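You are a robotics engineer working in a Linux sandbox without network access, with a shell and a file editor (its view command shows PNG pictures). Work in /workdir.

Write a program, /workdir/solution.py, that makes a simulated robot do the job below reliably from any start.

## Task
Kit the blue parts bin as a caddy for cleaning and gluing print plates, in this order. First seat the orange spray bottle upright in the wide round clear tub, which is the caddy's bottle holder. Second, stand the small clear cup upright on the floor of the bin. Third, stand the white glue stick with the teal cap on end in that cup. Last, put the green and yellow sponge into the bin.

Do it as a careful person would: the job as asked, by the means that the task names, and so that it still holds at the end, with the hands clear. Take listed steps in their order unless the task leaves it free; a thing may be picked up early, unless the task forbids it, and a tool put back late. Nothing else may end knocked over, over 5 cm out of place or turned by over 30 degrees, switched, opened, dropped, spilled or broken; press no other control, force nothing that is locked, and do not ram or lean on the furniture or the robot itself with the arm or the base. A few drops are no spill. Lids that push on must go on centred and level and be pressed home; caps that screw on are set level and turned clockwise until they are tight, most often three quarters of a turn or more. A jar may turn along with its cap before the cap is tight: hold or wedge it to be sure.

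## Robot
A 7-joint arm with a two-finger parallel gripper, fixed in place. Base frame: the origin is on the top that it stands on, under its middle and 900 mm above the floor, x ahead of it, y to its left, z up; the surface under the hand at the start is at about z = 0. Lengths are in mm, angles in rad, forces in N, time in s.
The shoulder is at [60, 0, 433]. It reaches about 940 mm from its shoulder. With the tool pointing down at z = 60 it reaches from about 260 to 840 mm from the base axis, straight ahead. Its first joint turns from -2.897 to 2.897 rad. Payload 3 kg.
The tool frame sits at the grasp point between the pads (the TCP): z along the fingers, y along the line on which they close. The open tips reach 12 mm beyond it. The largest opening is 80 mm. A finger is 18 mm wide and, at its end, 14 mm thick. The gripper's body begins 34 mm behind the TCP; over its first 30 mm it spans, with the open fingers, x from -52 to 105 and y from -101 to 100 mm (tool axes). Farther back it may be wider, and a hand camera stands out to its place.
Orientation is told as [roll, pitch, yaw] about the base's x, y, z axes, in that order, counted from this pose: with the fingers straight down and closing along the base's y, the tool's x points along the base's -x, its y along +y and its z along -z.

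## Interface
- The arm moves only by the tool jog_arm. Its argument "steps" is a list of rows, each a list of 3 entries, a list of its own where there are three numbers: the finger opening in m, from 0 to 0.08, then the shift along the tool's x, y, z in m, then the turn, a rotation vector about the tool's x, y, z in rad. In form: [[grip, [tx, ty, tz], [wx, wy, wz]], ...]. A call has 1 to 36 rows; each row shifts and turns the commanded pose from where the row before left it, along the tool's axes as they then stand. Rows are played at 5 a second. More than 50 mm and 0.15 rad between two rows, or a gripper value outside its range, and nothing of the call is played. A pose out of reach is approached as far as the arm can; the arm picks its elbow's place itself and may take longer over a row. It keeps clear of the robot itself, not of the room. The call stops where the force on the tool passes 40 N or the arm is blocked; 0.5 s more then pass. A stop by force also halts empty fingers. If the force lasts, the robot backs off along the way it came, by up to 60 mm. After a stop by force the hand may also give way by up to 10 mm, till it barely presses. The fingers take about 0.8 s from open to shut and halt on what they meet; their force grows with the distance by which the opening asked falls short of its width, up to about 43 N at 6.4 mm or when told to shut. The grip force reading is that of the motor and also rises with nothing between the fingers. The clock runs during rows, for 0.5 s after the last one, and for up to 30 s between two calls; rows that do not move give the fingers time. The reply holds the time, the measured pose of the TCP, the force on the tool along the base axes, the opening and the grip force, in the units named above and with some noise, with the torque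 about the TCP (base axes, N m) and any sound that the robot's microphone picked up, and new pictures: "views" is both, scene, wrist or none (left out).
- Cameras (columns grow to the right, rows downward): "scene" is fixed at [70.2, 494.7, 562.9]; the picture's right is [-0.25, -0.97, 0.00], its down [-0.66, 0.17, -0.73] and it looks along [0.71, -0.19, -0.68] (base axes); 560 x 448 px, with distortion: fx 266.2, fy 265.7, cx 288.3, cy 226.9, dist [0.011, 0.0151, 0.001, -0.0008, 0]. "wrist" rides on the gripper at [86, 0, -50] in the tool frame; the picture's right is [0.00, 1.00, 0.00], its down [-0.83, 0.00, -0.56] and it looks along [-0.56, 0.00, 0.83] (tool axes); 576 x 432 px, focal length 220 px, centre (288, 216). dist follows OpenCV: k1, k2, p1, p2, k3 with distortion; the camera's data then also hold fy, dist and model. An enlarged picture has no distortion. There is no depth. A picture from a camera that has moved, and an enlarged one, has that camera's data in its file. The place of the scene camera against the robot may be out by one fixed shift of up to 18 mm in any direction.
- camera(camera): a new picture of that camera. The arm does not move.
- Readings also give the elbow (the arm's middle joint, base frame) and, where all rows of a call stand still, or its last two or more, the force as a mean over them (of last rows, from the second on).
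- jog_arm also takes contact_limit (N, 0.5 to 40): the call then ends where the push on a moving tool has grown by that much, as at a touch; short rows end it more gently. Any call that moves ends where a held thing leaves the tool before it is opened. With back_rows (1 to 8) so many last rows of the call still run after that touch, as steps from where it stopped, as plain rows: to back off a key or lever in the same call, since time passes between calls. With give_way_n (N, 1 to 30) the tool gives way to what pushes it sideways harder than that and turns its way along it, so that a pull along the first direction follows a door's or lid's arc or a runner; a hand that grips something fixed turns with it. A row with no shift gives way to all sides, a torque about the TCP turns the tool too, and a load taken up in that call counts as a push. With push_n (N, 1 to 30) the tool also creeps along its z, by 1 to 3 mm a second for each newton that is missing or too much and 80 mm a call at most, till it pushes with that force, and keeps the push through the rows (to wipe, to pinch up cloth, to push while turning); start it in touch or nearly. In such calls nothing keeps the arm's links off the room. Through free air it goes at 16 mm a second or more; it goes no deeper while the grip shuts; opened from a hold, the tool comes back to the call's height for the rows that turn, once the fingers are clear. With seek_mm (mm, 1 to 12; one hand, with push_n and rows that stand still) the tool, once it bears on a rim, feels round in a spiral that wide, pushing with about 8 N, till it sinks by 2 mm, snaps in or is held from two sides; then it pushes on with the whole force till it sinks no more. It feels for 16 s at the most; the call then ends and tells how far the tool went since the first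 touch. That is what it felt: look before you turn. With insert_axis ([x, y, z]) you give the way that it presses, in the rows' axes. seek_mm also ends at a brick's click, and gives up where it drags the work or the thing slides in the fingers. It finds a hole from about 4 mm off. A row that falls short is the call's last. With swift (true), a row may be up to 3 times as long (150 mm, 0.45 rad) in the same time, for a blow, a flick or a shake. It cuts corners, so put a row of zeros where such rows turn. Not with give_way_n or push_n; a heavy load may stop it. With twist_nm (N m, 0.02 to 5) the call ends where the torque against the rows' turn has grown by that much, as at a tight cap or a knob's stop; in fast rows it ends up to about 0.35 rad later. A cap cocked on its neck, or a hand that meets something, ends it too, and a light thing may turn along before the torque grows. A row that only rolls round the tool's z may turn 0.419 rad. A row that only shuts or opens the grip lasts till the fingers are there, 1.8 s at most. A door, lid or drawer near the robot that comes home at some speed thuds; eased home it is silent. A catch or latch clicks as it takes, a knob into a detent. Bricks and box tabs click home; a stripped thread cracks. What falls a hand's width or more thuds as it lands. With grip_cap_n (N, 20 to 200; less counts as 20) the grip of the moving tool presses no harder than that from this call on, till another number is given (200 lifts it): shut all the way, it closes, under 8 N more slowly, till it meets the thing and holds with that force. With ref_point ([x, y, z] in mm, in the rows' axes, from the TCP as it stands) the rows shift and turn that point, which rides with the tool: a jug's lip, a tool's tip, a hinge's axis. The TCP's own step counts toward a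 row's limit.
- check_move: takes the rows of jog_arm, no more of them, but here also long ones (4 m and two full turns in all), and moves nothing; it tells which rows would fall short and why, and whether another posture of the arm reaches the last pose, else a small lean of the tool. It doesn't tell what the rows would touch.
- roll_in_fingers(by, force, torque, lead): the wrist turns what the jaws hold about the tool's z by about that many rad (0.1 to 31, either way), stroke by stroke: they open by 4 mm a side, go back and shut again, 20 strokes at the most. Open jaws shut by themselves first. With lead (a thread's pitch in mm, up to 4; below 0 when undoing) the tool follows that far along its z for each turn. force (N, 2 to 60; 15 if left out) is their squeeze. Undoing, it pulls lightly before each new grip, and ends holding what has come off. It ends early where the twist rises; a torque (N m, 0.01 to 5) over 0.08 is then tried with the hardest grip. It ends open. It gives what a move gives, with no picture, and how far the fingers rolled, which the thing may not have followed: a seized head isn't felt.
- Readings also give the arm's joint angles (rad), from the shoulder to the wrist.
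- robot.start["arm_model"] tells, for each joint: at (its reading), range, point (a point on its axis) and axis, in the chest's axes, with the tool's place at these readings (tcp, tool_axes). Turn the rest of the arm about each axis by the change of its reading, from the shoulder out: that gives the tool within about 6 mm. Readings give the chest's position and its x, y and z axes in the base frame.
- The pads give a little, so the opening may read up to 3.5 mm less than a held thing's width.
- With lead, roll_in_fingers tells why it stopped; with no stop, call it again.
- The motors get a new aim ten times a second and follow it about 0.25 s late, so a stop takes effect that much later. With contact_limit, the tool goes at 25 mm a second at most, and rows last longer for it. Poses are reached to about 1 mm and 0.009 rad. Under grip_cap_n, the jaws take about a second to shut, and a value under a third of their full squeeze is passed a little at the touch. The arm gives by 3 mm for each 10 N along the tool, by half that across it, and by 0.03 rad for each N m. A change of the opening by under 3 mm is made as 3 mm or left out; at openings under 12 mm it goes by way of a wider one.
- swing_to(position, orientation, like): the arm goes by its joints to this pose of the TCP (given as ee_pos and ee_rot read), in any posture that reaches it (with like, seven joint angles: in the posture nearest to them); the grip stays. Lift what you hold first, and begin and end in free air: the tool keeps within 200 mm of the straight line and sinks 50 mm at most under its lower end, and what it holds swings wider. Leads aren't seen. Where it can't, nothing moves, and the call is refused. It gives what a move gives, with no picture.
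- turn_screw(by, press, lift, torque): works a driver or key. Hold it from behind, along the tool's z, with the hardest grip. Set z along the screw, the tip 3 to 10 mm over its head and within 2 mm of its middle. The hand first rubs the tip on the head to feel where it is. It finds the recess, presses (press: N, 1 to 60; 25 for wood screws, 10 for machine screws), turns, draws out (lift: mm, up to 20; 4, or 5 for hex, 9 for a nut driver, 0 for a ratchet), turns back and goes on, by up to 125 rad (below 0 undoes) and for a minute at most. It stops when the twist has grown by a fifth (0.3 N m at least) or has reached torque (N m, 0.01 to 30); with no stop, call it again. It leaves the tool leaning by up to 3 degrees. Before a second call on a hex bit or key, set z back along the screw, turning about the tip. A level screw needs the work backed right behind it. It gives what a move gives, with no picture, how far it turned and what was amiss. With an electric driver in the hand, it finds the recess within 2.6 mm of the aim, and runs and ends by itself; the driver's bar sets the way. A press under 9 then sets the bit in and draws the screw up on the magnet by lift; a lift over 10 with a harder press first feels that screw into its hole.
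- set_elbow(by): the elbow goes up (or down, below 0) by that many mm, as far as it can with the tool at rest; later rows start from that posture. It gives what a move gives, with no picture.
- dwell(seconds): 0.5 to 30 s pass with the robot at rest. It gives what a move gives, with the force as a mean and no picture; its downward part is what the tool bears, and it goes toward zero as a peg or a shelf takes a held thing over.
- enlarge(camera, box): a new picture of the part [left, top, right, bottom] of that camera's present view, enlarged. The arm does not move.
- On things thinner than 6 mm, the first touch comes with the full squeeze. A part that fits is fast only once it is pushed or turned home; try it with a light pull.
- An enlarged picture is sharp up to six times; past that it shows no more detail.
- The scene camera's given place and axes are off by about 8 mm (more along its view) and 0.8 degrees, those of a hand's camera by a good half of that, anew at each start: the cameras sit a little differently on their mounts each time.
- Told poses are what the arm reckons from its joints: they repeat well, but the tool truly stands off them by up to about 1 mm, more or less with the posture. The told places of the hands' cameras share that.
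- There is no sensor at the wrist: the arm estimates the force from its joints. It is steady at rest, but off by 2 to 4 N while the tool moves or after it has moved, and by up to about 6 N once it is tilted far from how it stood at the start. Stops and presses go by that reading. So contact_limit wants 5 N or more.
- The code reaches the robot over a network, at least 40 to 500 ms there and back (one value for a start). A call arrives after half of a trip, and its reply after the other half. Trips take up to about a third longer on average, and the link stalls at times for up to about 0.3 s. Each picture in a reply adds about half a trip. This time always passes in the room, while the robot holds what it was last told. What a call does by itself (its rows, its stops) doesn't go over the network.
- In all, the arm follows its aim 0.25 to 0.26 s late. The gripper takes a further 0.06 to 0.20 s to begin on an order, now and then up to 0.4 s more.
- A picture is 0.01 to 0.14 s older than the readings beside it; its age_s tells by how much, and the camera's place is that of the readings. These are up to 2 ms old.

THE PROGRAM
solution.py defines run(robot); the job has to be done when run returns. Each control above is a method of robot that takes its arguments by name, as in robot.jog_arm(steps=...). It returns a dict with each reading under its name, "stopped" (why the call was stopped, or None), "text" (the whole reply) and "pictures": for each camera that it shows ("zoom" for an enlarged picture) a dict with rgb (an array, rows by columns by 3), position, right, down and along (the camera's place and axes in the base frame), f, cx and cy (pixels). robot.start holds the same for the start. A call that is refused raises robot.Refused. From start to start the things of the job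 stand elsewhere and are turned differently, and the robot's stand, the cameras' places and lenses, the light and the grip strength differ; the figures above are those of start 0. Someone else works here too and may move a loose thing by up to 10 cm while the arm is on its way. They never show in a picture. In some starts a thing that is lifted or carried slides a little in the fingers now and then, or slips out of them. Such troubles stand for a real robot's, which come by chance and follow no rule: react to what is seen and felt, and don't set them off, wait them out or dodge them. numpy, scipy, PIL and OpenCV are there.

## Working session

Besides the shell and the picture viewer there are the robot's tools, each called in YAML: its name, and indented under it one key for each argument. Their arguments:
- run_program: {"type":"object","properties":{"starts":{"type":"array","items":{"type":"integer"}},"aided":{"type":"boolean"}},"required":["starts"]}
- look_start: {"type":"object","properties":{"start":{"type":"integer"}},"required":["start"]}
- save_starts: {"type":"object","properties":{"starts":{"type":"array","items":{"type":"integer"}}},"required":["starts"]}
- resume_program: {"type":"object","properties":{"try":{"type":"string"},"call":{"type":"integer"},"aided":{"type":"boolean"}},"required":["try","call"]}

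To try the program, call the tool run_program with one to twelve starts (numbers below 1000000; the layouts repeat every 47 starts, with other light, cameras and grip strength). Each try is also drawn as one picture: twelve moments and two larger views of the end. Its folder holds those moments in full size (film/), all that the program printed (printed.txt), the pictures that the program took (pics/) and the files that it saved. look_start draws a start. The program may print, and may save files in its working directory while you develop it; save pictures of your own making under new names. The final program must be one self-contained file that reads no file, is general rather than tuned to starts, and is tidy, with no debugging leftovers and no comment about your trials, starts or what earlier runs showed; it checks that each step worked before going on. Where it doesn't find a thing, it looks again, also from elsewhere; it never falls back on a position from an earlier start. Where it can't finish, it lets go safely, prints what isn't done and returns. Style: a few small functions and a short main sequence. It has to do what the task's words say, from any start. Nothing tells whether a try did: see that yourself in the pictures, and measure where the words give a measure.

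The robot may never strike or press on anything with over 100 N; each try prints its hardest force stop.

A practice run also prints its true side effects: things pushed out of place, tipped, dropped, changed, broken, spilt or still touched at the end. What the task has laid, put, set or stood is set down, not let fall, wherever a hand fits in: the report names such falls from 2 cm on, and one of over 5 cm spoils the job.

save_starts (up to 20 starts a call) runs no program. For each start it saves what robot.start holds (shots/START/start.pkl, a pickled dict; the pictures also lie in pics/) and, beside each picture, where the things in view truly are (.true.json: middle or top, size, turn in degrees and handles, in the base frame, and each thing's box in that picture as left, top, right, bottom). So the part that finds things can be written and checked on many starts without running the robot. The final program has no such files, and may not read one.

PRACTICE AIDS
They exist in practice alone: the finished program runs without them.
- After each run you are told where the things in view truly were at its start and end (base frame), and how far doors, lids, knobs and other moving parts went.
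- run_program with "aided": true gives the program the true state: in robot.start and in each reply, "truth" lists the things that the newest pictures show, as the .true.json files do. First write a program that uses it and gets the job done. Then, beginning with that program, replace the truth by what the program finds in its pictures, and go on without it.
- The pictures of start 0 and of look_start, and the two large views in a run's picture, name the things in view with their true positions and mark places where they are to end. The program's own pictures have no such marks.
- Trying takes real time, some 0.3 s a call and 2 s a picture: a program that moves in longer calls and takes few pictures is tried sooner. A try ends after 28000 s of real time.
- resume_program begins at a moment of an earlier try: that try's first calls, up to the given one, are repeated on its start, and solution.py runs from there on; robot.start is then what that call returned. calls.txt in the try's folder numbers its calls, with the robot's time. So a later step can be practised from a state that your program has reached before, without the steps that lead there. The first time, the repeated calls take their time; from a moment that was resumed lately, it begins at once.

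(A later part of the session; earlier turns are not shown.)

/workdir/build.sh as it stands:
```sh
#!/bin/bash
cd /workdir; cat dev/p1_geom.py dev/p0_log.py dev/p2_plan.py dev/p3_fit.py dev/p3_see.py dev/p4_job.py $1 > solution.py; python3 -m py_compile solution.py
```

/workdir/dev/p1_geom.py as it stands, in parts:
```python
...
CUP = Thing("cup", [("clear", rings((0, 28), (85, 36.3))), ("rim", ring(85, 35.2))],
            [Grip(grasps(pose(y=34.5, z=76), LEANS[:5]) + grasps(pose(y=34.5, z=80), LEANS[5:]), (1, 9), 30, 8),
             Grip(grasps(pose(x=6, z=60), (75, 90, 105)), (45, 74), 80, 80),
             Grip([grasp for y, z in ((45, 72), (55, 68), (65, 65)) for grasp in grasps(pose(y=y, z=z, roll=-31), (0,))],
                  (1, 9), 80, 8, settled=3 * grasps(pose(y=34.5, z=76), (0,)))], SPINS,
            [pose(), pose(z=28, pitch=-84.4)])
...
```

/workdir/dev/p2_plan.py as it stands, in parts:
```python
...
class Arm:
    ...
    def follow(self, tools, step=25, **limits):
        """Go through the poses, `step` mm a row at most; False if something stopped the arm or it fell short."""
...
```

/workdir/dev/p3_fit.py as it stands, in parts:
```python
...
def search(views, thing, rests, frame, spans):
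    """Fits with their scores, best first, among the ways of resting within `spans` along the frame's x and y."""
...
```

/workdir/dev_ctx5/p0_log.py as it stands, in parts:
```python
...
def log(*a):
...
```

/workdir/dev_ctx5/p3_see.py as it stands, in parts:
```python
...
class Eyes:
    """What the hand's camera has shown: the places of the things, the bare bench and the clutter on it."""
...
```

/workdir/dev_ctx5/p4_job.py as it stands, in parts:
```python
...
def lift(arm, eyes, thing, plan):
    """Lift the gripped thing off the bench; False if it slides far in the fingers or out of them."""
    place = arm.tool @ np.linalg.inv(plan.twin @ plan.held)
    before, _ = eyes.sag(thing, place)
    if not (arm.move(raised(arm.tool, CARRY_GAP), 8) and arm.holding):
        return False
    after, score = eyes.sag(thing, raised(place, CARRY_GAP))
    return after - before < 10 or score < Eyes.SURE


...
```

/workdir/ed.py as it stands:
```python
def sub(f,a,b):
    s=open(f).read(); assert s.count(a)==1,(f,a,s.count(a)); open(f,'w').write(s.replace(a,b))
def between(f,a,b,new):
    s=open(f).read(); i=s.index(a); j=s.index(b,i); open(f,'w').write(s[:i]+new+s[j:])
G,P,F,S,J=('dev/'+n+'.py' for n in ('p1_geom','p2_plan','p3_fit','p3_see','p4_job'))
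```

View /workdir/m.png

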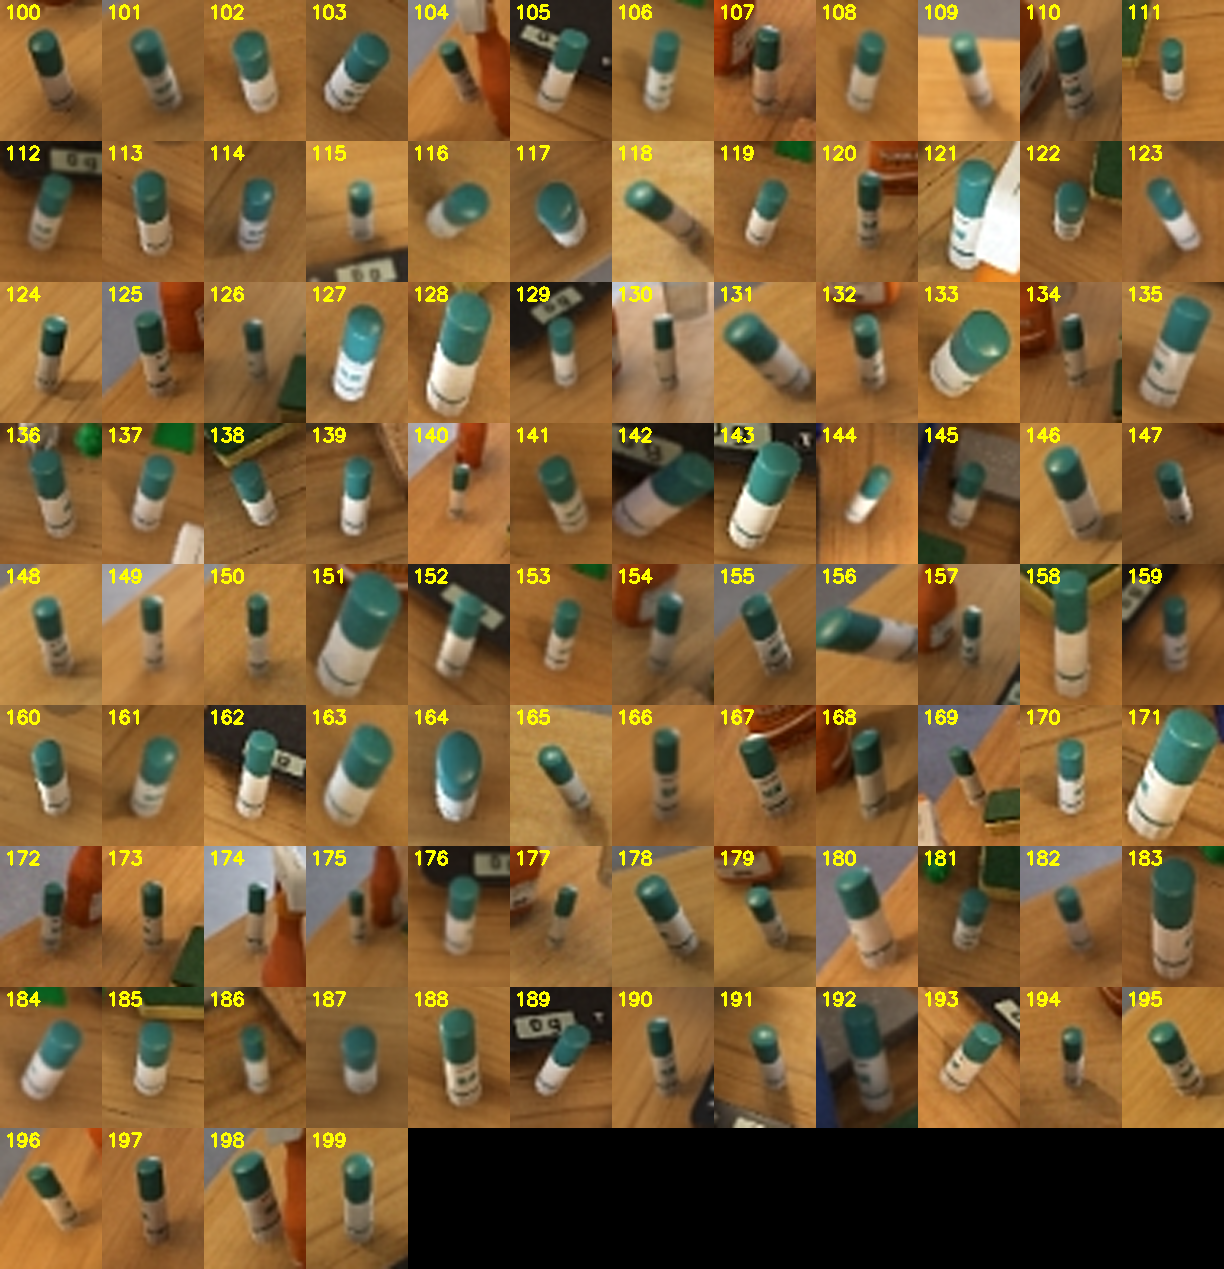

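run_program:
  starts: [160,164,130,174,196,175]
  aided: true

```text
start 160: the program ran to its end; ended at 859 s after 358 calls; force stops 0; side effects: none; picture: runs/028_start160/film.png
truly, at the start (base frame, mm): alcohol spray bottle middle [335.0, 251.0, 112.0], turned -176.0 degrees; sample tub middle [672.0, 248.0, 45.0], turned -135.0 degrees; rinsing cup middle [506.0, 413.0, 43.0], turned -155.0 degrees; sample bin top [707.0, 283.0, 4.0], turned -45.0 degrees; glue stick middle [399.0, 457.0, 49.0], turned 148.0 degrees; sponge middle [523.0, 241.0, 16.0]; parts bin middle [707.0, 283.0, 63.0], turned -45.0 degrees; small spray bottle trigger middle [366.0, 253.0, 180.0], turned to -0.0 degrees (shut 0.0, open 20.0); sanding block middle [460.0, 149.0, 15.0], turned -47.0 degrees; printed box lid middle [587.0, 120.0, 11.0], turned -135.0 degrees; squirrel figurine middle [505.0, 13.0, 28.0], turned 175.0 degrees; plastic scraper middle [415.0, 97.0, 6.0], turned -135.0 degrees; chick figurine middle [567.0, 324.0, 20.0], turned -105.0 degrees; scrap tin middle [696.0, 67.0, 30.0], turned -135.0 degrees; fox figurine middle [599.0, 362.0, 25.0], turned -145.0 degrees; print offcut middle [696.0, 67.0, 9.0], turned -129.0 degrees
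truly, at the end (base frame, mm): alcohol spray bottle middle [671.0, 233.0, 120.0], turned 120.0 degrees; sample tub middle [672.0, 247.0, 45.0], turned -135.0 degrees; rinsing cup middle [736.0, 353.0, 47.0], turned 161.0 degrees; sample bin top [707.0, 283.0, 4.0], turned -45.0 degrees; glue stick middle [737.0, 354.0, 57.0], turned 71.0 degrees; sponge middle [758.0, 295.0, 52.0]; parts bin middle [707.0, 283.0, 63.0], turned -45.0 degrees; small spray bottle trigger middle [686.0, 206.0, 188.0], turned to -0.0 degrees (shut 0.0, open 20.0); penguin figurine middle [642.0, 403.0, 27.0], turned -115.0 degrees; fox figurine middle [599.0, 362.0, 25.0], turned -145.0 degrees; gnome figurine middle [683.0, 441.0, 37.0], turned -150.0 degrees; chick figurine middle [567.0, 324.0, 20.0], turned -105.0 degrees; owl figurine middle [719.0, 482.0, 30.0], turned -125.0 degrees; printed box lid middle [587.0, 120.0, 11.0], turned -135.0 degrees; scrap tin middle [696.0, 67.0, 30.0], turned -135.0 degrees; sanding block middle [460.0, 149.0, 15.0], turned -47.0 degrees
truly, parts that move: small spray bottle trigger turns from 0 (shut) to 20 (open) degrees: -0 at the start, -0 to -0 on the way, -0 at the end; kitchen scale tare button slides from 0 (shut) to 2 (open) mm: -0 at the start, -0 to -0 on the way, -0 at the end

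start 164: the program ran to its end; ended at 478 s after 231 calls; force stops 0; side effects: none; picture: runs/028_start164/film.png
truly, at the start (base frame, mm): alcohol spray bottle middle [277.0, 322.0, 112.0], turned 29.0 degrees; sample tub middle [672.0, 248.0, 45.0], turned -135.0 degrees; rinsing cup middle [601.0, 617.0, 43.0], turned 161.0 degrees; sample bin top [707.0, 283.0, 4.0], turned -45.0 degrees; glue stick middle [305.0, 421.0, 49.0], turned 59.0 degrees; sponge middle [431.0, 299.0, 16.0]; parts bin middle [707.0, 283.0, 63.0], turned -45.0 degrees; filament spool middle [775.0, -68.0, 563.0], turned -135.0 degrees; squirrel figurine middle [505.0, 13.0, 28.0], turned 175.0 degrees; filament spool middle [450.0, -393.0, 563.0], turned -135.0 degrees; kitchen scale middle [364.0, -25.0, 9.0], turned -135.0 degrees; plastic scraper middle [415.0, 97.0, 6.0], turned -135.0 degrees; sanding block middle [460.0, 149.0, 15.0], turned -47.0 degrees; printed box lid middle [587.0, 120.0, 11.0], turned -135.0 degrees
truly, at the end (base frame, mm): alcohol spray bottle middle [665.0, 251.0, 120.0], turned -59.0 degrees; sample tub middle [672.0, 248.0, 45.0], turned -135.0 degrees; rinsing cup middle [735.0, 351.0, 47.0], turned -178.0 degrees; sample bin top [707.0, 283.0, 4.0], turned -45.0 degrees; glue stick middle [736.0, 348.0, 57.0], turned -40.0 degrees; sponge middle [761.0, 293.0, 52.0]; parts bin middle [707.0, 283.0, 63.0], turned -45.0 degrees; small spray bottle trigger middle [649.0, 277.0, 188.0], turned to -0.0 degrees (shut 0.0, open 20.0); penguin figurine middle [642.0, 403.0, 27.0], turned -115.0 degrees; fox figurine middle [599.0, 362.0, 25.0], turned -145.0 degrees; gnome figurine middle [683.0, 441.0, 37.0], turned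 -150.0 degrees; chick figurine middle [567.0, 324.0, 20.0], turned -105.0 degrees; owl figurine middle [719.0, 482.0, 30.0], turned -125.0 degrees; printed box lid middle [587.0, 120.0, 11.0], turned -135.0 degrees; scrap tin middle [696.0, 67.0, 30.0], turned -135.0 degrees; sanding block middle [460.0, 149.0, 15.0], turned -47.0 degrees
truly, parts that move: small spray bottle trigger turns from 0 (shut) to 20 (open) degrees: -0 at the start, -0 to -0 on the way, -0 at the end; kitchen scale tare button slides from 0 (shut) to 2 (open) mm: -0 at the start, -0 to -0 on the way, -0 at the end

start 130: the program ran to its end; ended at 504 s after 223 calls; force stops 0; side effects: none; picture: runs/028_start130/film.png
truly, at the start (base frame, mm): alcohol spray bottle middle [428.0, 490.0, 112.0], turned -151.0 degrees; sample tub middle [672.0, 247.0, 45.0], turned -135.0 degrees; rinsing cup middle [599.0, 566.0, 43.0], turned -120.0 degrees; sample bin top [707.0, 283.0, 4.0], turned -45.0 degrees; glue stick middle [479.0, 396.0, 49.0], turned -119.0 degrees; sponge middle [308.0, 233.0, 16.0]; parts bin middle [707.0, 283.0, 63.0], turned -45.0 degrees; small spray bottle trigger middle [455.0, 505.0, 180.0], turned to -0.0 degrees (shut 0.0, open 20.0); chick figurine middle [567.0, 324.0, 20.0], turned -105.0 degrees; sanding block middle [460.0, 148.0, 15.0], turned -47.0 degrees; fox figurine middle [599.0, 362.0, 25.0], turned -145.0 degrees; printed box lid middle [587.0, 120.0, 11.0], turned -135.0 degrees; penguin figurine middle [642.0, 403.0, 27.0], turned -115.0 degrees
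truly, at the end (base frame, mm): alcohol spray bottle middle [673.0, 235.0, 120.0], turned 120.0 degrees; sample tub middle [672.0, 247.0, 45.0], turned -135.0 degrees; rinsing cup middle [734.0, 349.0, 47.0], turned -118.0 degrees; sample bin top [707.0, 283.0, 4.0], turned -45.0 degrees; glue stick middle [735.0, 351.0, 57.0], turned -136.0 degrees; sponge middle [759.0, 293.0, 52.0]; parts bin middle [707.0, 283.0, 63.0], turned -45.0 degrees; small spray bottle trigger middle [688.0, 208.0, 188.0], turned to -0.0 degrees (shut 0.0, open 20.0); penguin figurine middle [642.0, 403.0, 27.0], turned -115.0 degrees; fox figurine middle [599.0, 362.0, 25.0], turned -145.0 degrees; gnome figurine middle [684.0, 440.0, 37.0], turned -150.0 degrees; chick figurine middle [567.0, 324.0, 20.0], turned -105.0 degrees; owl figurine middle [719.0, 482.0, 30.0], turned -125.0 degrees; printed box lid middle [587.0, 120.0, 11.0], turned -135.0 degrees; scrap tin middle [697.0, 67.0, 30.0], turned -135.0 degrees; sanding block middle [460.0, 148.0, 15.0], turned -47.0 degrees
truly, parts that move: small spray bottle trigger turns from 0 (shut) to 20 (open) degrees: -0 at the start, -0 to -0 on the way, -0 at the end; kitchen scale tare button slides from 0 (shut) to 2 (open) mm: -0 at the start, -0 to -0 on the way, -0 at the end

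start 174: the program ran to its end; ended at 499 s after 226 calls; force stops 0; side effects: none; picture: runs/028_start174/film.png
truly, at the start (base frame, mm): alcohol spray bottle middle [297.0, 178.0, 112.0], turned -90.0 degrees; sample tub middle [636.0, 212.0, 45.0], turned -135.0 degrees; rinsing cup middle [525.0, 414.0, 43.0], turned -139.0 degrees; glue stick middle [314.0, 373.0, 49.0], turned 154.0 degrees; sponge middle [432.0, 254.0, 16.0]; parts bin middle [672.0, 248.0, 63.0], turned -45.0 degrees; small spray bottle trigger middle [297.0, 209.0, 180.0], turned to -0.0 degrees (shut 0.0, open 20.0); chick figurine middle [532.0, 289.0, 20.0], turned -105.0 degrees; fox figurine middle [563.0, 327.0, 25.0], turned -145.0 degrees; penguin figurine middle [606.0, 368.0, 27.0], turned -115.0 degrees; gnome figurine middle [648.0, 405.0, 37.0], turned -150.0 degrees
truly, at the end (base frame, mm): alcohol spray bottle middle [630.0, 218.0, 120.0], turned -75.0 degrees; sample tub middle [636.0, 212.0, 45.0], turned -135.0 degrees; rinsing cup middle [701.0, 314.0, 47.0], turned -131.0 degrees; sample bin top [672.0, 248.0, 4.0], turned -45.0 degrees; glue stick middle [706.0, 315.0, 57.0], turned 129.0 degrees; sponge middle [726.0, 256.0, 52.0]; parts bin middle [672.0, 248.0, 63.0], turned -45.0 degrees; small spray bottle trigger middle [622.0, 247.0, 188.0], turned to -0.0 degrees (shut 0.0, open 20.0); penguin figurine middle [606.0, 368.0, 27.0], turned -115.0 degrees; gnome figurine middle [648.0, 405.0, 37.0], turned -150.0 degrees; fox figurine middle [563.0, 327.0, 25.0], turned -145.0 degrees; chick figurine middle [532.0, 289.0, 20.0], turned -105.0 degrees; owl figurine middle [684.0, 446.0, 30.0], turned -125.0 degrees; printed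 box lid middle [552.0, 85.0, 11.0], turned -135.0 degrees; scrap tin middle [661.0, 32.0, 30.0], turned -135.0 degrees; sanding block middle [424.0, 113.0, 15.0], turned -47.0 degrees
truly, parts that move: small spray bottle trigger turns from 0 (shut) to 20 (open) degrees: -0 at the start, -0 to -0 on the way, -0 at the end; kitchen scale tare button slides from 0 (shut) to 2 (open) mm: -0 at the start, -0 to -0 on the way, -0 at the end; green gear turns from 0 (shut) to 360 (open) degrees: -0 at the start, -0 to -0 on the way, -0 at the end

start 196: the program ran to its end; ended at 556 s after 246 calls; force stops 0; side effects: none; picture: runs/028_start196/film.png
truly, at the start (base frame, mm): alcohol spray bottle middle [420.0, 341.0, 112.0], turned 164.0 degrees; sample tub middle [636.0, 212.0, 45.0], turned -135.0 degrees; rinsing cup middle [540.0, 442.0, 43.0], turned -123.0 degrees; sample bin top [672.0, 247.0, 4.0], turned -45.0 degrees; glue stick middle [301.0, 306.0, 49.0], turned 65.0 degrees; sponge middle [488.0, 205.0, 16.0]; parts bin middle [672.0, 247.0, 63.0], turned -45.0 degrees; small spray bottle trigger middle [449.0, 333.0, 180.0], turned to -0.0 degrees (shut 0.0, open 20.0)
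truly, at the end (base frame, mm): alcohol spray bottle middle [636.0, 202.0, 120.0], turned 120.0 degrees; sample tub middle [636.0, 212.0, 45.0], turned -135.0 degrees; rinsing cup middle [701.0, 314.0, 47.0], turned -139.0 degrees; sample bin top [672.0, 247.0, 4.0], turned -45.0 degrees; glue stick middle [701.0, 317.0, 57.0], turned 132.0 degrees; sponge middle [722.0, 260.0, 52.0]; parts bin middle [672.0, 247.0, 63.0], turned -45.0 degrees; small spray bottle trigger middle [652.0, 175.0, 188.0], turned to -0.0 degrees (shut 0.0, open 20.0); penguin figurine middle [607.0, 368.0, 27.0], turned -115.0 degrees; gnome figurine middle [648.0, 405.0, 37.0], turned -150.0 degrees; fox figurine middle [564.0, 327.0, 25.0], turned -145.0 degrees; chick figurine middle [532.0, 289.0, 20.0], turned -105.0 degrees; owl figurine middle [684.0, 446.0, 30.0], turned -125.0 degrees; printed box lid middle [552.0, 85.0, 11.0], turned -135.0 degrees; scrap tin middle [661.0, 32.0, 30.0], turned -135.0 degrees; sanding block middle [424.0, 113.0, 15.0], turned -47.0 degrees
truly, parts that move: small spray bottle trigger turns from 0 (shut) to 20 (open) degrees: -0 at the start, -0 to -0 on the way, -0 at the end; kitchen scale tare button slides from 0 (shut) to 2 (open) mm: -0 at the start, -0 to -0 on the way, -0 at the end

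start 175: the program ran to its end; ended at 485 s after 224 calls; force stops 0; side effects: none; picture: runs/028_start175/film.png
truly, at the start (base frame, mm): alcohol spray bottle middle [396.0, 415.0, 112.0], turned -123.0 degrees; sample tub middle [672.0, 248.0, 45.0], turned -135.0 degrees; rinsing cup middle [619.0, 504.0, 43.0], turned -149.0 degrees; sample bin top [707.0, 283.0, 4.0], turned -45.0 degrees; glue stick middle [323.0, 354.0, 49.0], turned 45.0 degrees; sponge middle [440.0, 316.0, 16.0]; parts bin middle [707.0, 283.0, 63.0], turned -45.0 degrees; small spray bottle trigger middle [412.0, 441.0, 180.0], turned to -0.0 degrees (shut 0.0, open 20.0)
truly, at the end (base frame, mm): alcohol spray bottle middle [666.0, 255.0, 120.0], turned -74.0 degrees; sample tub middle [672.0, 248.0, 45.0], turned -135.0 degrees; rinsing cup middle [737.0, 350.0, 47.0], turned -87.0 degrees; sample bin top [707.0, 283.0, 4.0], turned -45.0 degrees; glue stick middle [739.0, 350.0, 57.0], turned -8.0 degrees; sponge middle [761.0, 293.0, 52.0]; parts bin middle [707.0, 283.0, 63.0], turned -45.0 degrees; small spray bottle trigger middle [657.0, 284.0, 188.0], turned to -0.0 degrees (shut 0.0, open 20.0); penguin figurine middle [642.0, 403.0, 27.0], turned -115.0 degrees; fox figurine middle [599.0, 362.0, 25.0], turned -145.0 degrees; gnome figurine middle [683.0, 441.0, 37.0], turned -150.0 degrees; chick figurine middle [567.0, 324.0, 20.0], turned -105.0 degrees; owl figurine middle [719.0, 482.0, 30.0], turned -125.0 degrees; printed box lid middle [587.0, 120.0, 11.0], turned -135.0 degrees; scrap tin middle [696.0, 67.0, 30.0], turned -135.0 degrees; sanding block middle [460.0, 149.0, 15.0], turned -47.0 degrees
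truly, parts that move: small spray bottle trigger turns from 0 (shut) to 20 (open) degrees: -0 at the start, -0 to -0 on the way, -0 at the end; kitchen scale tare button slides from 0 (shut) to 2 (open) mm: -0 at the start, -0 to -0 on the way, -0 at the end
```

```bash
cd /workdir && cat > mins.sh <<'E'
#!/bin/bash
# mins.sh PREFIX: lowest true-fit scores per kind
python - "$@" <<'P'
import sys,re,glob
m={}
for pre in sys.argv[1:]:
  for f in glob.glob(f'runs/{pre}*/log.txt'):
    for l in open(f):
        x=re.match(r'see #(\d+) (survey|study|confirm) ([a-z ]+) ([0-9.-]+) .*?err (\[.*?\])',l)
        if x and max(map(abs,eval(x[5])))<8: m.setdefault(x[2][:4]+' '+x[3][:4],[]).append((float(x[4]),f.split('start')[1].split('/')[0]))
print('; '.join(f"{k} {min(v)[0]}@{min(v)[1]}" for k,v in sorted(m.items())))
P
E
chmod +x mins.sh; ./sh.sh $(ls runs | grep ^028); ./mins.sh 028; grep -E "^see|SLID|GRIP|LOST|BLOCK" runs/028_start160/log.txt | cut -c1-140 | sed -n 1,40p
```

```text
=== 028_start130
 | spra t1.0 l1.0 d2.0 G24.1 short-3.0  | cup t1.0 l2.6 d3.6 G5.0 short13.0  | glue t1.0 l2.7 d3.8 G24.8 short2.0  | spon t1.3 l2.6 dinf S10.0[3.8] G42.2 short-3.0  | spon t1.0 l2.6 d3.6 G18.8 short12.0
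=== 028_start160
 | spra t1.0 l1.0 d2.0 G24.0 short-3.0 [#24 stud tub 0.30 e[-0.8, -2.0, 0.0]]  | cup t1.0 l2.6 d3.6 G4.3 SLID cup  | cup t1.0 l2.6 d3.6 G4.1 SLID cup  | cup t1.0 l2.6 d3.6 G4.3 SLID cup  | cup t1.0 l2.6 d3.6 G4.2 short13.0  | glue t1.0 l2.7 d3.7 G24.5 short-2.0 STOP(28 {} t=576.2 [556.8, 434.3, 122.6] in row 13: the held thing left the tool) LOST glue stick [#59 stud glue -0.00 e[53.9, -15.0, -0.0]]  | glue t1.0 l2.7 d3.7 G25.0 short-2.0  | spon t4.7 l2.6 dinf S11.1[4.7] G41.2 short-3.0  | spon t1.0 l2.6 d3.6 G17.6 short12.0
=== 028_start164
 | spra t1.0 l1.0 d2.0 G24.0 short-3.0  | cup t1.1 l2.6 d4.8 G4.2 short15.0  | glue t1.0 l2.7 d3.7 G24.6 short2.0  | spon t1.4 l2.6 dinf S10.1[3.9] G41.6 short-3.0  | spon t1.0 l2.6 d3.6 G18.9 short12.0
=== 028_start174
 | spra t1.1 l1.0 d2.2 G24.0 short-3.0  | cup t1.0 l2.6 d3.6 G4.7 short13.0  | glue t1.0 l2.7 d3.7 G24.9 short-2.0  | spon t1.0 l2.6 dinf S7.6[1.1] G42.2 short-3.0  | spon t1.0 l2.6 d3.6 G19.0 short12.0
=== 028_start175
 | spra t1.0 l1.0 d2.0 G24.1 short-3.0  | cup t1.0 l2.6 d3.6 G4.8 short13.0  | glue t1.0 l2.7 d3.7 G24.9 short-2.0  | spon t1.0 l2.6 dinf S7.5[1.3] G41.4 short-3.0  | spon t1.0 l2.6 d3.6 G18.5 short12.0
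=== 028_start196
 | spra t1.0 l1.0 d2.0 G24.0 short-3.0  | cup t1.0 l2.6 d3.6 [#26 conf cup 0.07 e[70.4, -48.8, 0.0]] [#29 stud cup 0.07 e[26.8, -35.3, 0.0]]  | cup t1.0 l2.6 d3.6 G4.2 short13.0  | glue t1.0 l2.7 d3.8 G24.6 short0.0  | spon t4.7 l2.5 dinf S11.6[4.7] STOP(1 {'grip_cap_n': 200} t=426.5 [470.7, 179.0, 24.2] in row 1: the held thing left the tool;) G39.7 short-3.0  | spon t1.0 l2.5 d3.6 STOP(1 {'grip_cap_n': 200} t=507.1 [402.0, 286.1, 87.1] in row 1: the held thing left the tool;) G16.3 short11.0
conf cup 0.52@196; conf glue 0.69@196; conf spon 0.51@130; conf spra 0.41@164; stud bin 0.49@164; stud cup 0.46@174; stud glue 0.51@130; stud spon 0.42@196; stud spra 0.37@160; stud tub 0.3@160; surv cup 0.52@130; surv glue 0.43@175; surv spon 0.51@196; surv spra 0.46@130
see #13 survey spray bottle 0.48 [326.1, 249.1, 0.0] rpy[0.0, 0.0, 2.9] err [-1.4, -1.5, 0.0] yaw -1.1
see #13 survey cup 0.64 [505.3, 411.3, 0.0] rpy[0.0, 0.0, -13.7] err [-0.7, -1.7, 0.0]
see #13 survey glue stick 0.63 [398.6, 456.0, 0.0] rpy[0.0, 0.0, -14.0] err [-0.4, -1.0, 0.0]
see #13 survey sponge 0.53 [522.7, 238.4, 16.5] rpy[0.0, 0.0, 54.7] err [-0.3, -2.6, 0.5] yaw -0.4
see #16 study bin 0.56 [706.6, 281.5, 0.0] rpy[0.0, 0.0, -45.1] err [-0.4, -1.5, 0.0] yaw -0.1
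see #16 study tub 0.45 [670.9, 244.0, 4.0] rpy[0.0, 0.0, -5.7] err [-1.1, -4.0, 0.0]
see #18 confirm spray bottle 0.59 [325.5, 248.5, 0.0] rpy[0.0, 0.0, 5.5] err [-2.1, -1.8, 0.0] yaw 1.5
see #19 confirm spray bottle 0.66 [325.7, 249.3, 0.0] rpy[0.0, 0.0, 3.9] err [-1.8, -1.2, 0.0] yaw -0.1
GRIP spray bottle 24.0 43.7
see #20 sag spray bottle 0.74 [324.7, 250.3, -0.2] rpy[0.1, 0.2, 3.7] err [-2.5, -0.5, -0.2] yaw -0.3 0.5
see #21 sag spray bottle 0.76 [324.7, 250.3, 25.8] rpy[0.1, 0.2, 3.7] err [-2.5, -0.5, -0.2] yaw -0.3 0.5
see #24 study bin 0.53 [706.6, 281.5, 0.0] rpy[0.0, 0.0, -45.1] err [-0.4, -1.5, 0.0] yaw -0.1
see #24 study tub 0.30 [671.2, 245.0, 4.0] rpy[0.0, 0.0, -8.3] err [-0.8, -2.0, 0.0]
see #24 study spray bottle 0.38 [665.7, 239.0, 8.0] rpy[0.0, 0.0, -57.9] err [-1.3, -0.3, -0.0] yaw 2.1
see #24 near by spray bottle 0.31 [665.7, 239.8, 4.0] rpy[0.0, 0.0, -57.5] err [-1.3, 0.5, -4.0] yaw 2.5
see #24 tilted spray bottle 0.42 [665.0, 247.3, 10.1] rpy[1.0, 2.1, -58.6] err [-1.6, 3.2, 1.8] yaw 1.4
see #24 tilted spray bottle 0.39 [665.5, 240.8, 9.7] rpy[0.2, 0.3, -59.4] err [-1.7, 0.8, 1.6] yaw 0.6
see #24 tilted spray bottle 0.30 [661.6, 250.0, 8.8] rpy[-0.1, -5.1, 119.1] err [-7.9, 14.0, 1.0] yaw 179.2
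see #25 confirm cup 0.69 [504.8, 412.3, 0.0] rpy[0.0, 0.0, -10.2] err [-1.2, -0.7, 0.0]
see #26 confirm cup 0.65 [504.8, 413.5, 0.0] rpy[0.0, 0.0, -9.0] err [-1.2, 0.5, 0.0]
GRIP cup 4.3 22.5
see #27 sag cup 0.52 [503.6, 414.4, 1.1] rpy[0.1, 0.3, -8.5] err [-3.2, 0.2, 2.1] tilt 2 2.0
see #28 sag cup 0.45 [503.6, 414.4, 13.6] rpy[0.1, 0.3, -8.5] err [-5.2, 0.2, -6.4] tilt 5 15.5
SLID cup
see #31 study cup 0.67 [505.6, 412.5, 0.0] rpy[0.0, 0.0, -21.1] err [-1.4, -1.5, 0.0]
see #32 confirm cup 0.64 [505.1, 413.5, 0.0] rpy[0.0, 0.0, -26.9] err [-1.9, -0.5, 0.0]
see #33 confirm cup 0.57 [505.3, 414.1, 0.0] rpy[0.0, 0.0, -23.9] err [-1.7, 0.1, 0.0]
GRIP cup 4.1 21.5
see #34 sag cup 0.51 [504.6, 415.2, 2.5] rpy[-0.1, 0.6, -23.8] err [-3.0, 0.1, 3.5] tilt 2 -1.0
see #35 sag cup 0.46 [504.6, 415.2, 13.5] rpy[-0.1, 0.6, -23.8] err [-4.0, 1.1, -6.5] tilt 5 14.0
SLID cup
see #38 study cup 0.66 [507.1, 412.6, 0.0] rpy[0.0, 0.0, -20.7] err [-0.9, -1.4, 0.0]
see #39 confirm cup 0.67 [506.2, 413.2, 0.0] rpy[0.0, 0.0, -26.4] err [-1.8, -0.8, 0.0]
see #40 confirm cup 0.64 [506.5, 414.0, 0.0] rpy[0.0, 0.0, -28.6] err [-1.5, -0.0, 0.0]
GRIP cup 4.3 21.7
see #41 sag cup 0.51 [505.4, 414.4, 1.5] rpy[-0.4, 0.4, -28.1] err [-3.2, 0.5, 2.5] tilt 2 0.5
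see #42 sag cup 0.45 [505.4, 414.4, 15.5] rpy[-0.4, 0.4, -28.1] err [-4.2, 0.5, -4.5] tilt 5 12.5
SLID cup
see #45 study cup 0.66 [507.7, 413.1, 0.0] rpy[0.0, 0.0, -41.2] err [-0.3, -0.9, 0.0]
see #46 confirm cup 0.66 [507.2, 413.9, 0.0] rpy[0.0, 0.0, -38.3] err [-0.8, -0.1, 0.0]
```

```bash
cd /workdir && cat > t33.py <<'E'
import re,glob,sys
res={}
for f in sorted(glob.glob('runs/0[12][0-9]*/log.txt')):
    if f[5:8]<'014': continue
    L=[l for l in open(f) if l.startswith(('see','SLID','LOST','GRIP'))]
    for i,l in enumerate(L[:-2]):
        a=re.match(r'see #(\d+) sag ([a-z ]+) ([0-9.-]+) (\[.*?\]).*err (\[.*?\])(.*) (\S+)$',l); b=re.match(r'see #(\d+) sag ([a-z ]+) ([0-9.-]+) (\[.*?\]).*err (\[.*?\])(.*) (\S+)$',L[i+1])
        if a and b:
            tz=lambda m:eval(m[4])[2]-eval(m[5])[2]
            t=re.search(r'tilt (\d+)',b[6])
            res.setdefault(a[2],[]).append((float(b[7])-float(a[7]),round(26-(tz(b)-tz(a)),1),int(t[1]) if t else 0,float(b[3]),f[5:].split('/')[0].replace('start',''),L[i+2][:4] if L[i+2][:3]!='see' else ''))
for k,v in res.items():
    v.sort(reverse=True); print(k,len(v)); print('  ',v[:14]); print('   by truth',sorted(v,key=lambda x:-x[1])[:5])
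E
python t33.py; grep -B12 -A3 "LOST" runs/028_start160/log.txt | sed -E 's/ r=\[[^]]*\]//; s/ q=\[[^]]*\]//' | cut -c1-200
```

```text
spray bottle 42
   [(19.5, 15.0, 0, 0.7, '020_8', 'SLID'), (4.5, 1.0, 0, 0.68, '017_2', ''), (4.5, 1.0, 0, 0.55, '021_29', ''), (3.0, 0.0, 0, 0.71, '017_9', ''), (3.0, 0.0, 0, 0.68, '021_23', ''), (3.0, -1.0, 0, 0.62, '018_11', ''), (1.5, 1.0, 0, 0.7, '018_13', ''), (1.5, 1.0, 0, 0.69, '028_175', ''), (1.5, 1.0, 0, 0.67, '022_46', ''), (1.5, 0.0, 0, 0.7, '018_19', ''), (1.5, 0.0, 0, 0.69, '020_8', ''), (1.5, 0.0, 0, 0.69, '019_8', ''), (1.5, 0.0, 0, 0.65, '020_27', ''), (1.5, 0.0, 0, 0.53, '021_26', '')]
   by truth [(19.5, 15.0, 0, 0.7, '020_8', 'SLID'), (4.5, 1.0, 0, 0.68, '017_2', ''), (4.5, 1.0, 0, 0.55, '021_29', ''), (1.5, 1.0, 0, 0.7, '018_13', ''), (1.5, 1.0, 0, 0.69, '028_175', '')]
cup 67
   [(15.0, 5.0, 5, 0.46, '028_160', 'SLID'), (13.5, 5.0, 5, 0.45, '028_160', 'SLID'), (13.5, 5.0, 5, 0.32, '022_31', 'SLID'), (12.0, 5.0, 5, 0.45, '028_160', 'SLID'), (10.5, 5.0, 4, 0.34, '018_11', 'SLID'), (9.0, 6.0, 5, 0.38, '017_11', ''), (9.0, 5.0, 4, 0.42, '021_25', ''), (7.5, 7.0, 4, 0.62, '018_15', ''), (7.5, 5.0, 4, 0.54, '022_41', ''), (7.5, 5.0, 4, 0.41, '016_42', ''), (7.5, 4.0, 5, 0.46, '028_160', ''), (6.0, 6.0, 5, 0.5, '017_11', ''), (6.0, 5.0, 5, 0.5, '019_19', 'LOST'), (6.0, 5.0, 5, 0.41, '018_13', '')]
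   by truth [(7.5, 7.0, 4, 0.62, '018_15', ''), (1.5, 7.0, 5, 0.42, '017_11', ''), (9.0, 6.0, 5, 0.38, '017_11', ''), (6.0, 6.0, 5, 0.5, '017_11', ''), (4.5, 6.0, 5, 0.47, '018_19', '')]
glue stick 50
   [(16.5, 17.0, 0, 0.66, '018_13', 'SLID'), (13.5, 13.0, 0, 0.89, '019_13', 'SLID'), (10.5, 13.0, 1, 0.66, '021_26', 'SLID'), (3.0, 0.0, 0, 0.82, '022_32', ''), (1.5, 0.0, 90, 0.77, '020_27', ''), (1.5, 0.0, 1, 0.87, '028_160', ''), (1.5, 0.0, 1, 0.64, '021_23', ''), (1.5, 0.0, 0, 0.77, '022_39', ''), (1.5, 0.0, 0, 0.72, '018_19', ''), (1.5, 0.0, 0, 0.67, '019_19', 'LOST'), (1.5, 0.0, 0, 0.59, '016_27', ''), (0.0, 0.0, 90, 0.75, '019_19', ''), (0.0, -0.0, 90, 0.74, '020_8', 'LOST'), (0.0, 0.0, 70, 0.77, '019_13', '')]
   by truth [(16.5, 17.0, 0, 0.66, '018_13', 'SLID'), (13.5, 13.0, 0, 0.89, '019_13', 'SLID'), (10.5, 13.0, 1, 0.66, '021_26', 'SLID'), (3.0, 0.0, 0, 0.82, '022_32', ''), (1.5, 0.0, 90, 0.77, '020_27', '')]
sponge 72
   [(9.0, 7.0, 0, 0.22, '016_42', 'LOST'), (7.5, 5.0, 0, 0.22, '016_21', ''), (7.5, 5.0, 0, 0.21, '016_10', 'LOST'), (7.5, 4.0, 0, 0.38, '018_15', ''), (7.5, 0.0, 0, 0.36, '022_46', ''), (6.0, 1.0, 0, 0.42, '021_26', ''), (4.5, 2.0, 0, 0.37, '021_23', ''), (4.5, 2.0, 0, 0.29, '028_164', ''), (3.0, 3.0, 0, 0.45, '017_2', ''), (3.0, 3.0, 0, 0.43, '021_25', ''), (3.0, 3.0, 0, 0.38, '021_29', ''), (3.0, 3.0, 0, 0.32, '022_39', ''), (3.0, 2.0, 0, 0.52, '022_44', ''), (3.0, 2.0, 0, 0.46, '018_13', '')]
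   by truth [(9.0, 7.0, 0, 0.22, '016_42', 'LOST'), (-16.5, 6.0, 0, 0.11, '016_27', ''), (7.5, 5.0, 0, 0.22, '016_21', ''), (7.5, 5.0, 0, 0.21, '016_10', 'LOST'), (7.5, 4.0, 0, 0.38, '018_15', '')]
see #54 confirm glue stick 0.84 [398.5, 455.5, 0.0] rpy[0.0, 0.0, 11.7] err [-0.5, -1.5, 0.0]
   jog 1 {} t=562.2 p=[399.0, 455.8, 132.8] F=[2.0, -1.5, 0.1] w=56.0 ff=0.0
   jog 5 {'contact_limit': 9} t=565.0 p=[398.7, 455.2, 86.2] F=[0.4, 0.0, 2.1] w=56.0 ff=0.1
   jog 1 {'grip_cap_n': 25} t=567.6 p=[398.7, 455.3, 86.3] F=[0.4, 0.3, 2.2] w=24.5 ff=21.8
   jog 2 {} t=568.9 p=[398.7, 455.3, 86.3] F=[0.5, 0.4, 2.3] w=24.5 ff=22.2
GRIP glue stick 24.5 22.2
see #55 sag glue stick 0.88 [398.5, 455.6, -2.7] rpy[0.2, 0.1, 11.5] err [0.6, -0.5, -2.7] tilt 1 2.0
   jog 4 {} t=571.4 p=[398.5, 455.2, 111.8] F=[0.7, 0.4, -0.9] w=24.5 ff=22.0
see #56 sag glue stick 0.87 [398.5, 455.6, 23.3] rpy[0.2, 0.1, 11.5] err [0.6, -0.5, -3.7] tilt 1 2.0
set down glue stick [737.0, 353.0, 95.0] rpy[180.0, 0.0, -90.0] short by -2.0 room [1.  6.6]
   carry heights [26, 26, 26, 26, 26, 26, 26, 26, 26, 26, 26, 96, 96, 116, 151, 151, 151, 151, 151, 151, 151, 151]
   jog 28 {} t=576.2 p=[556.8, 434.3, 122.6] F=[1.0, -1.2, 1.4] w=0.0 ff=16.5 STOP stopped in row 13: the held thing left the tool; the commanded pose is now the measured one
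LOST glue stick
   jog 1 {'grip_cap_n': 200} t=577.7 p=[556.5, 434.6, 122.4] F=[1.0, -0.6, 1.1] w=30.0 ff=0.1
   jog 2 {} t=579.1 p=[556.5, 434.6, 122.5] F=[1.0, -0.6, 1.2] w=30.0 ff=0.0
   jog 6 {} t=581.2 p=[556.7, 434.3, 168.1] F=[0.0, -0.6, 0.5] w=30.0 ff=0.2
```

```bash
cd /workdir && python - <<'E'
from ed import *
sub(J,'''    return after - before < 10 or score < Eyes.SURE
''','''    askew = 8 * (thing is CUP)      # held by its rim it hangs aslant, which looks like sag
    return after - before < 10 + askew or score < Eyes.SURE
''')
E
./build.sh
```

```text
(no output)
```

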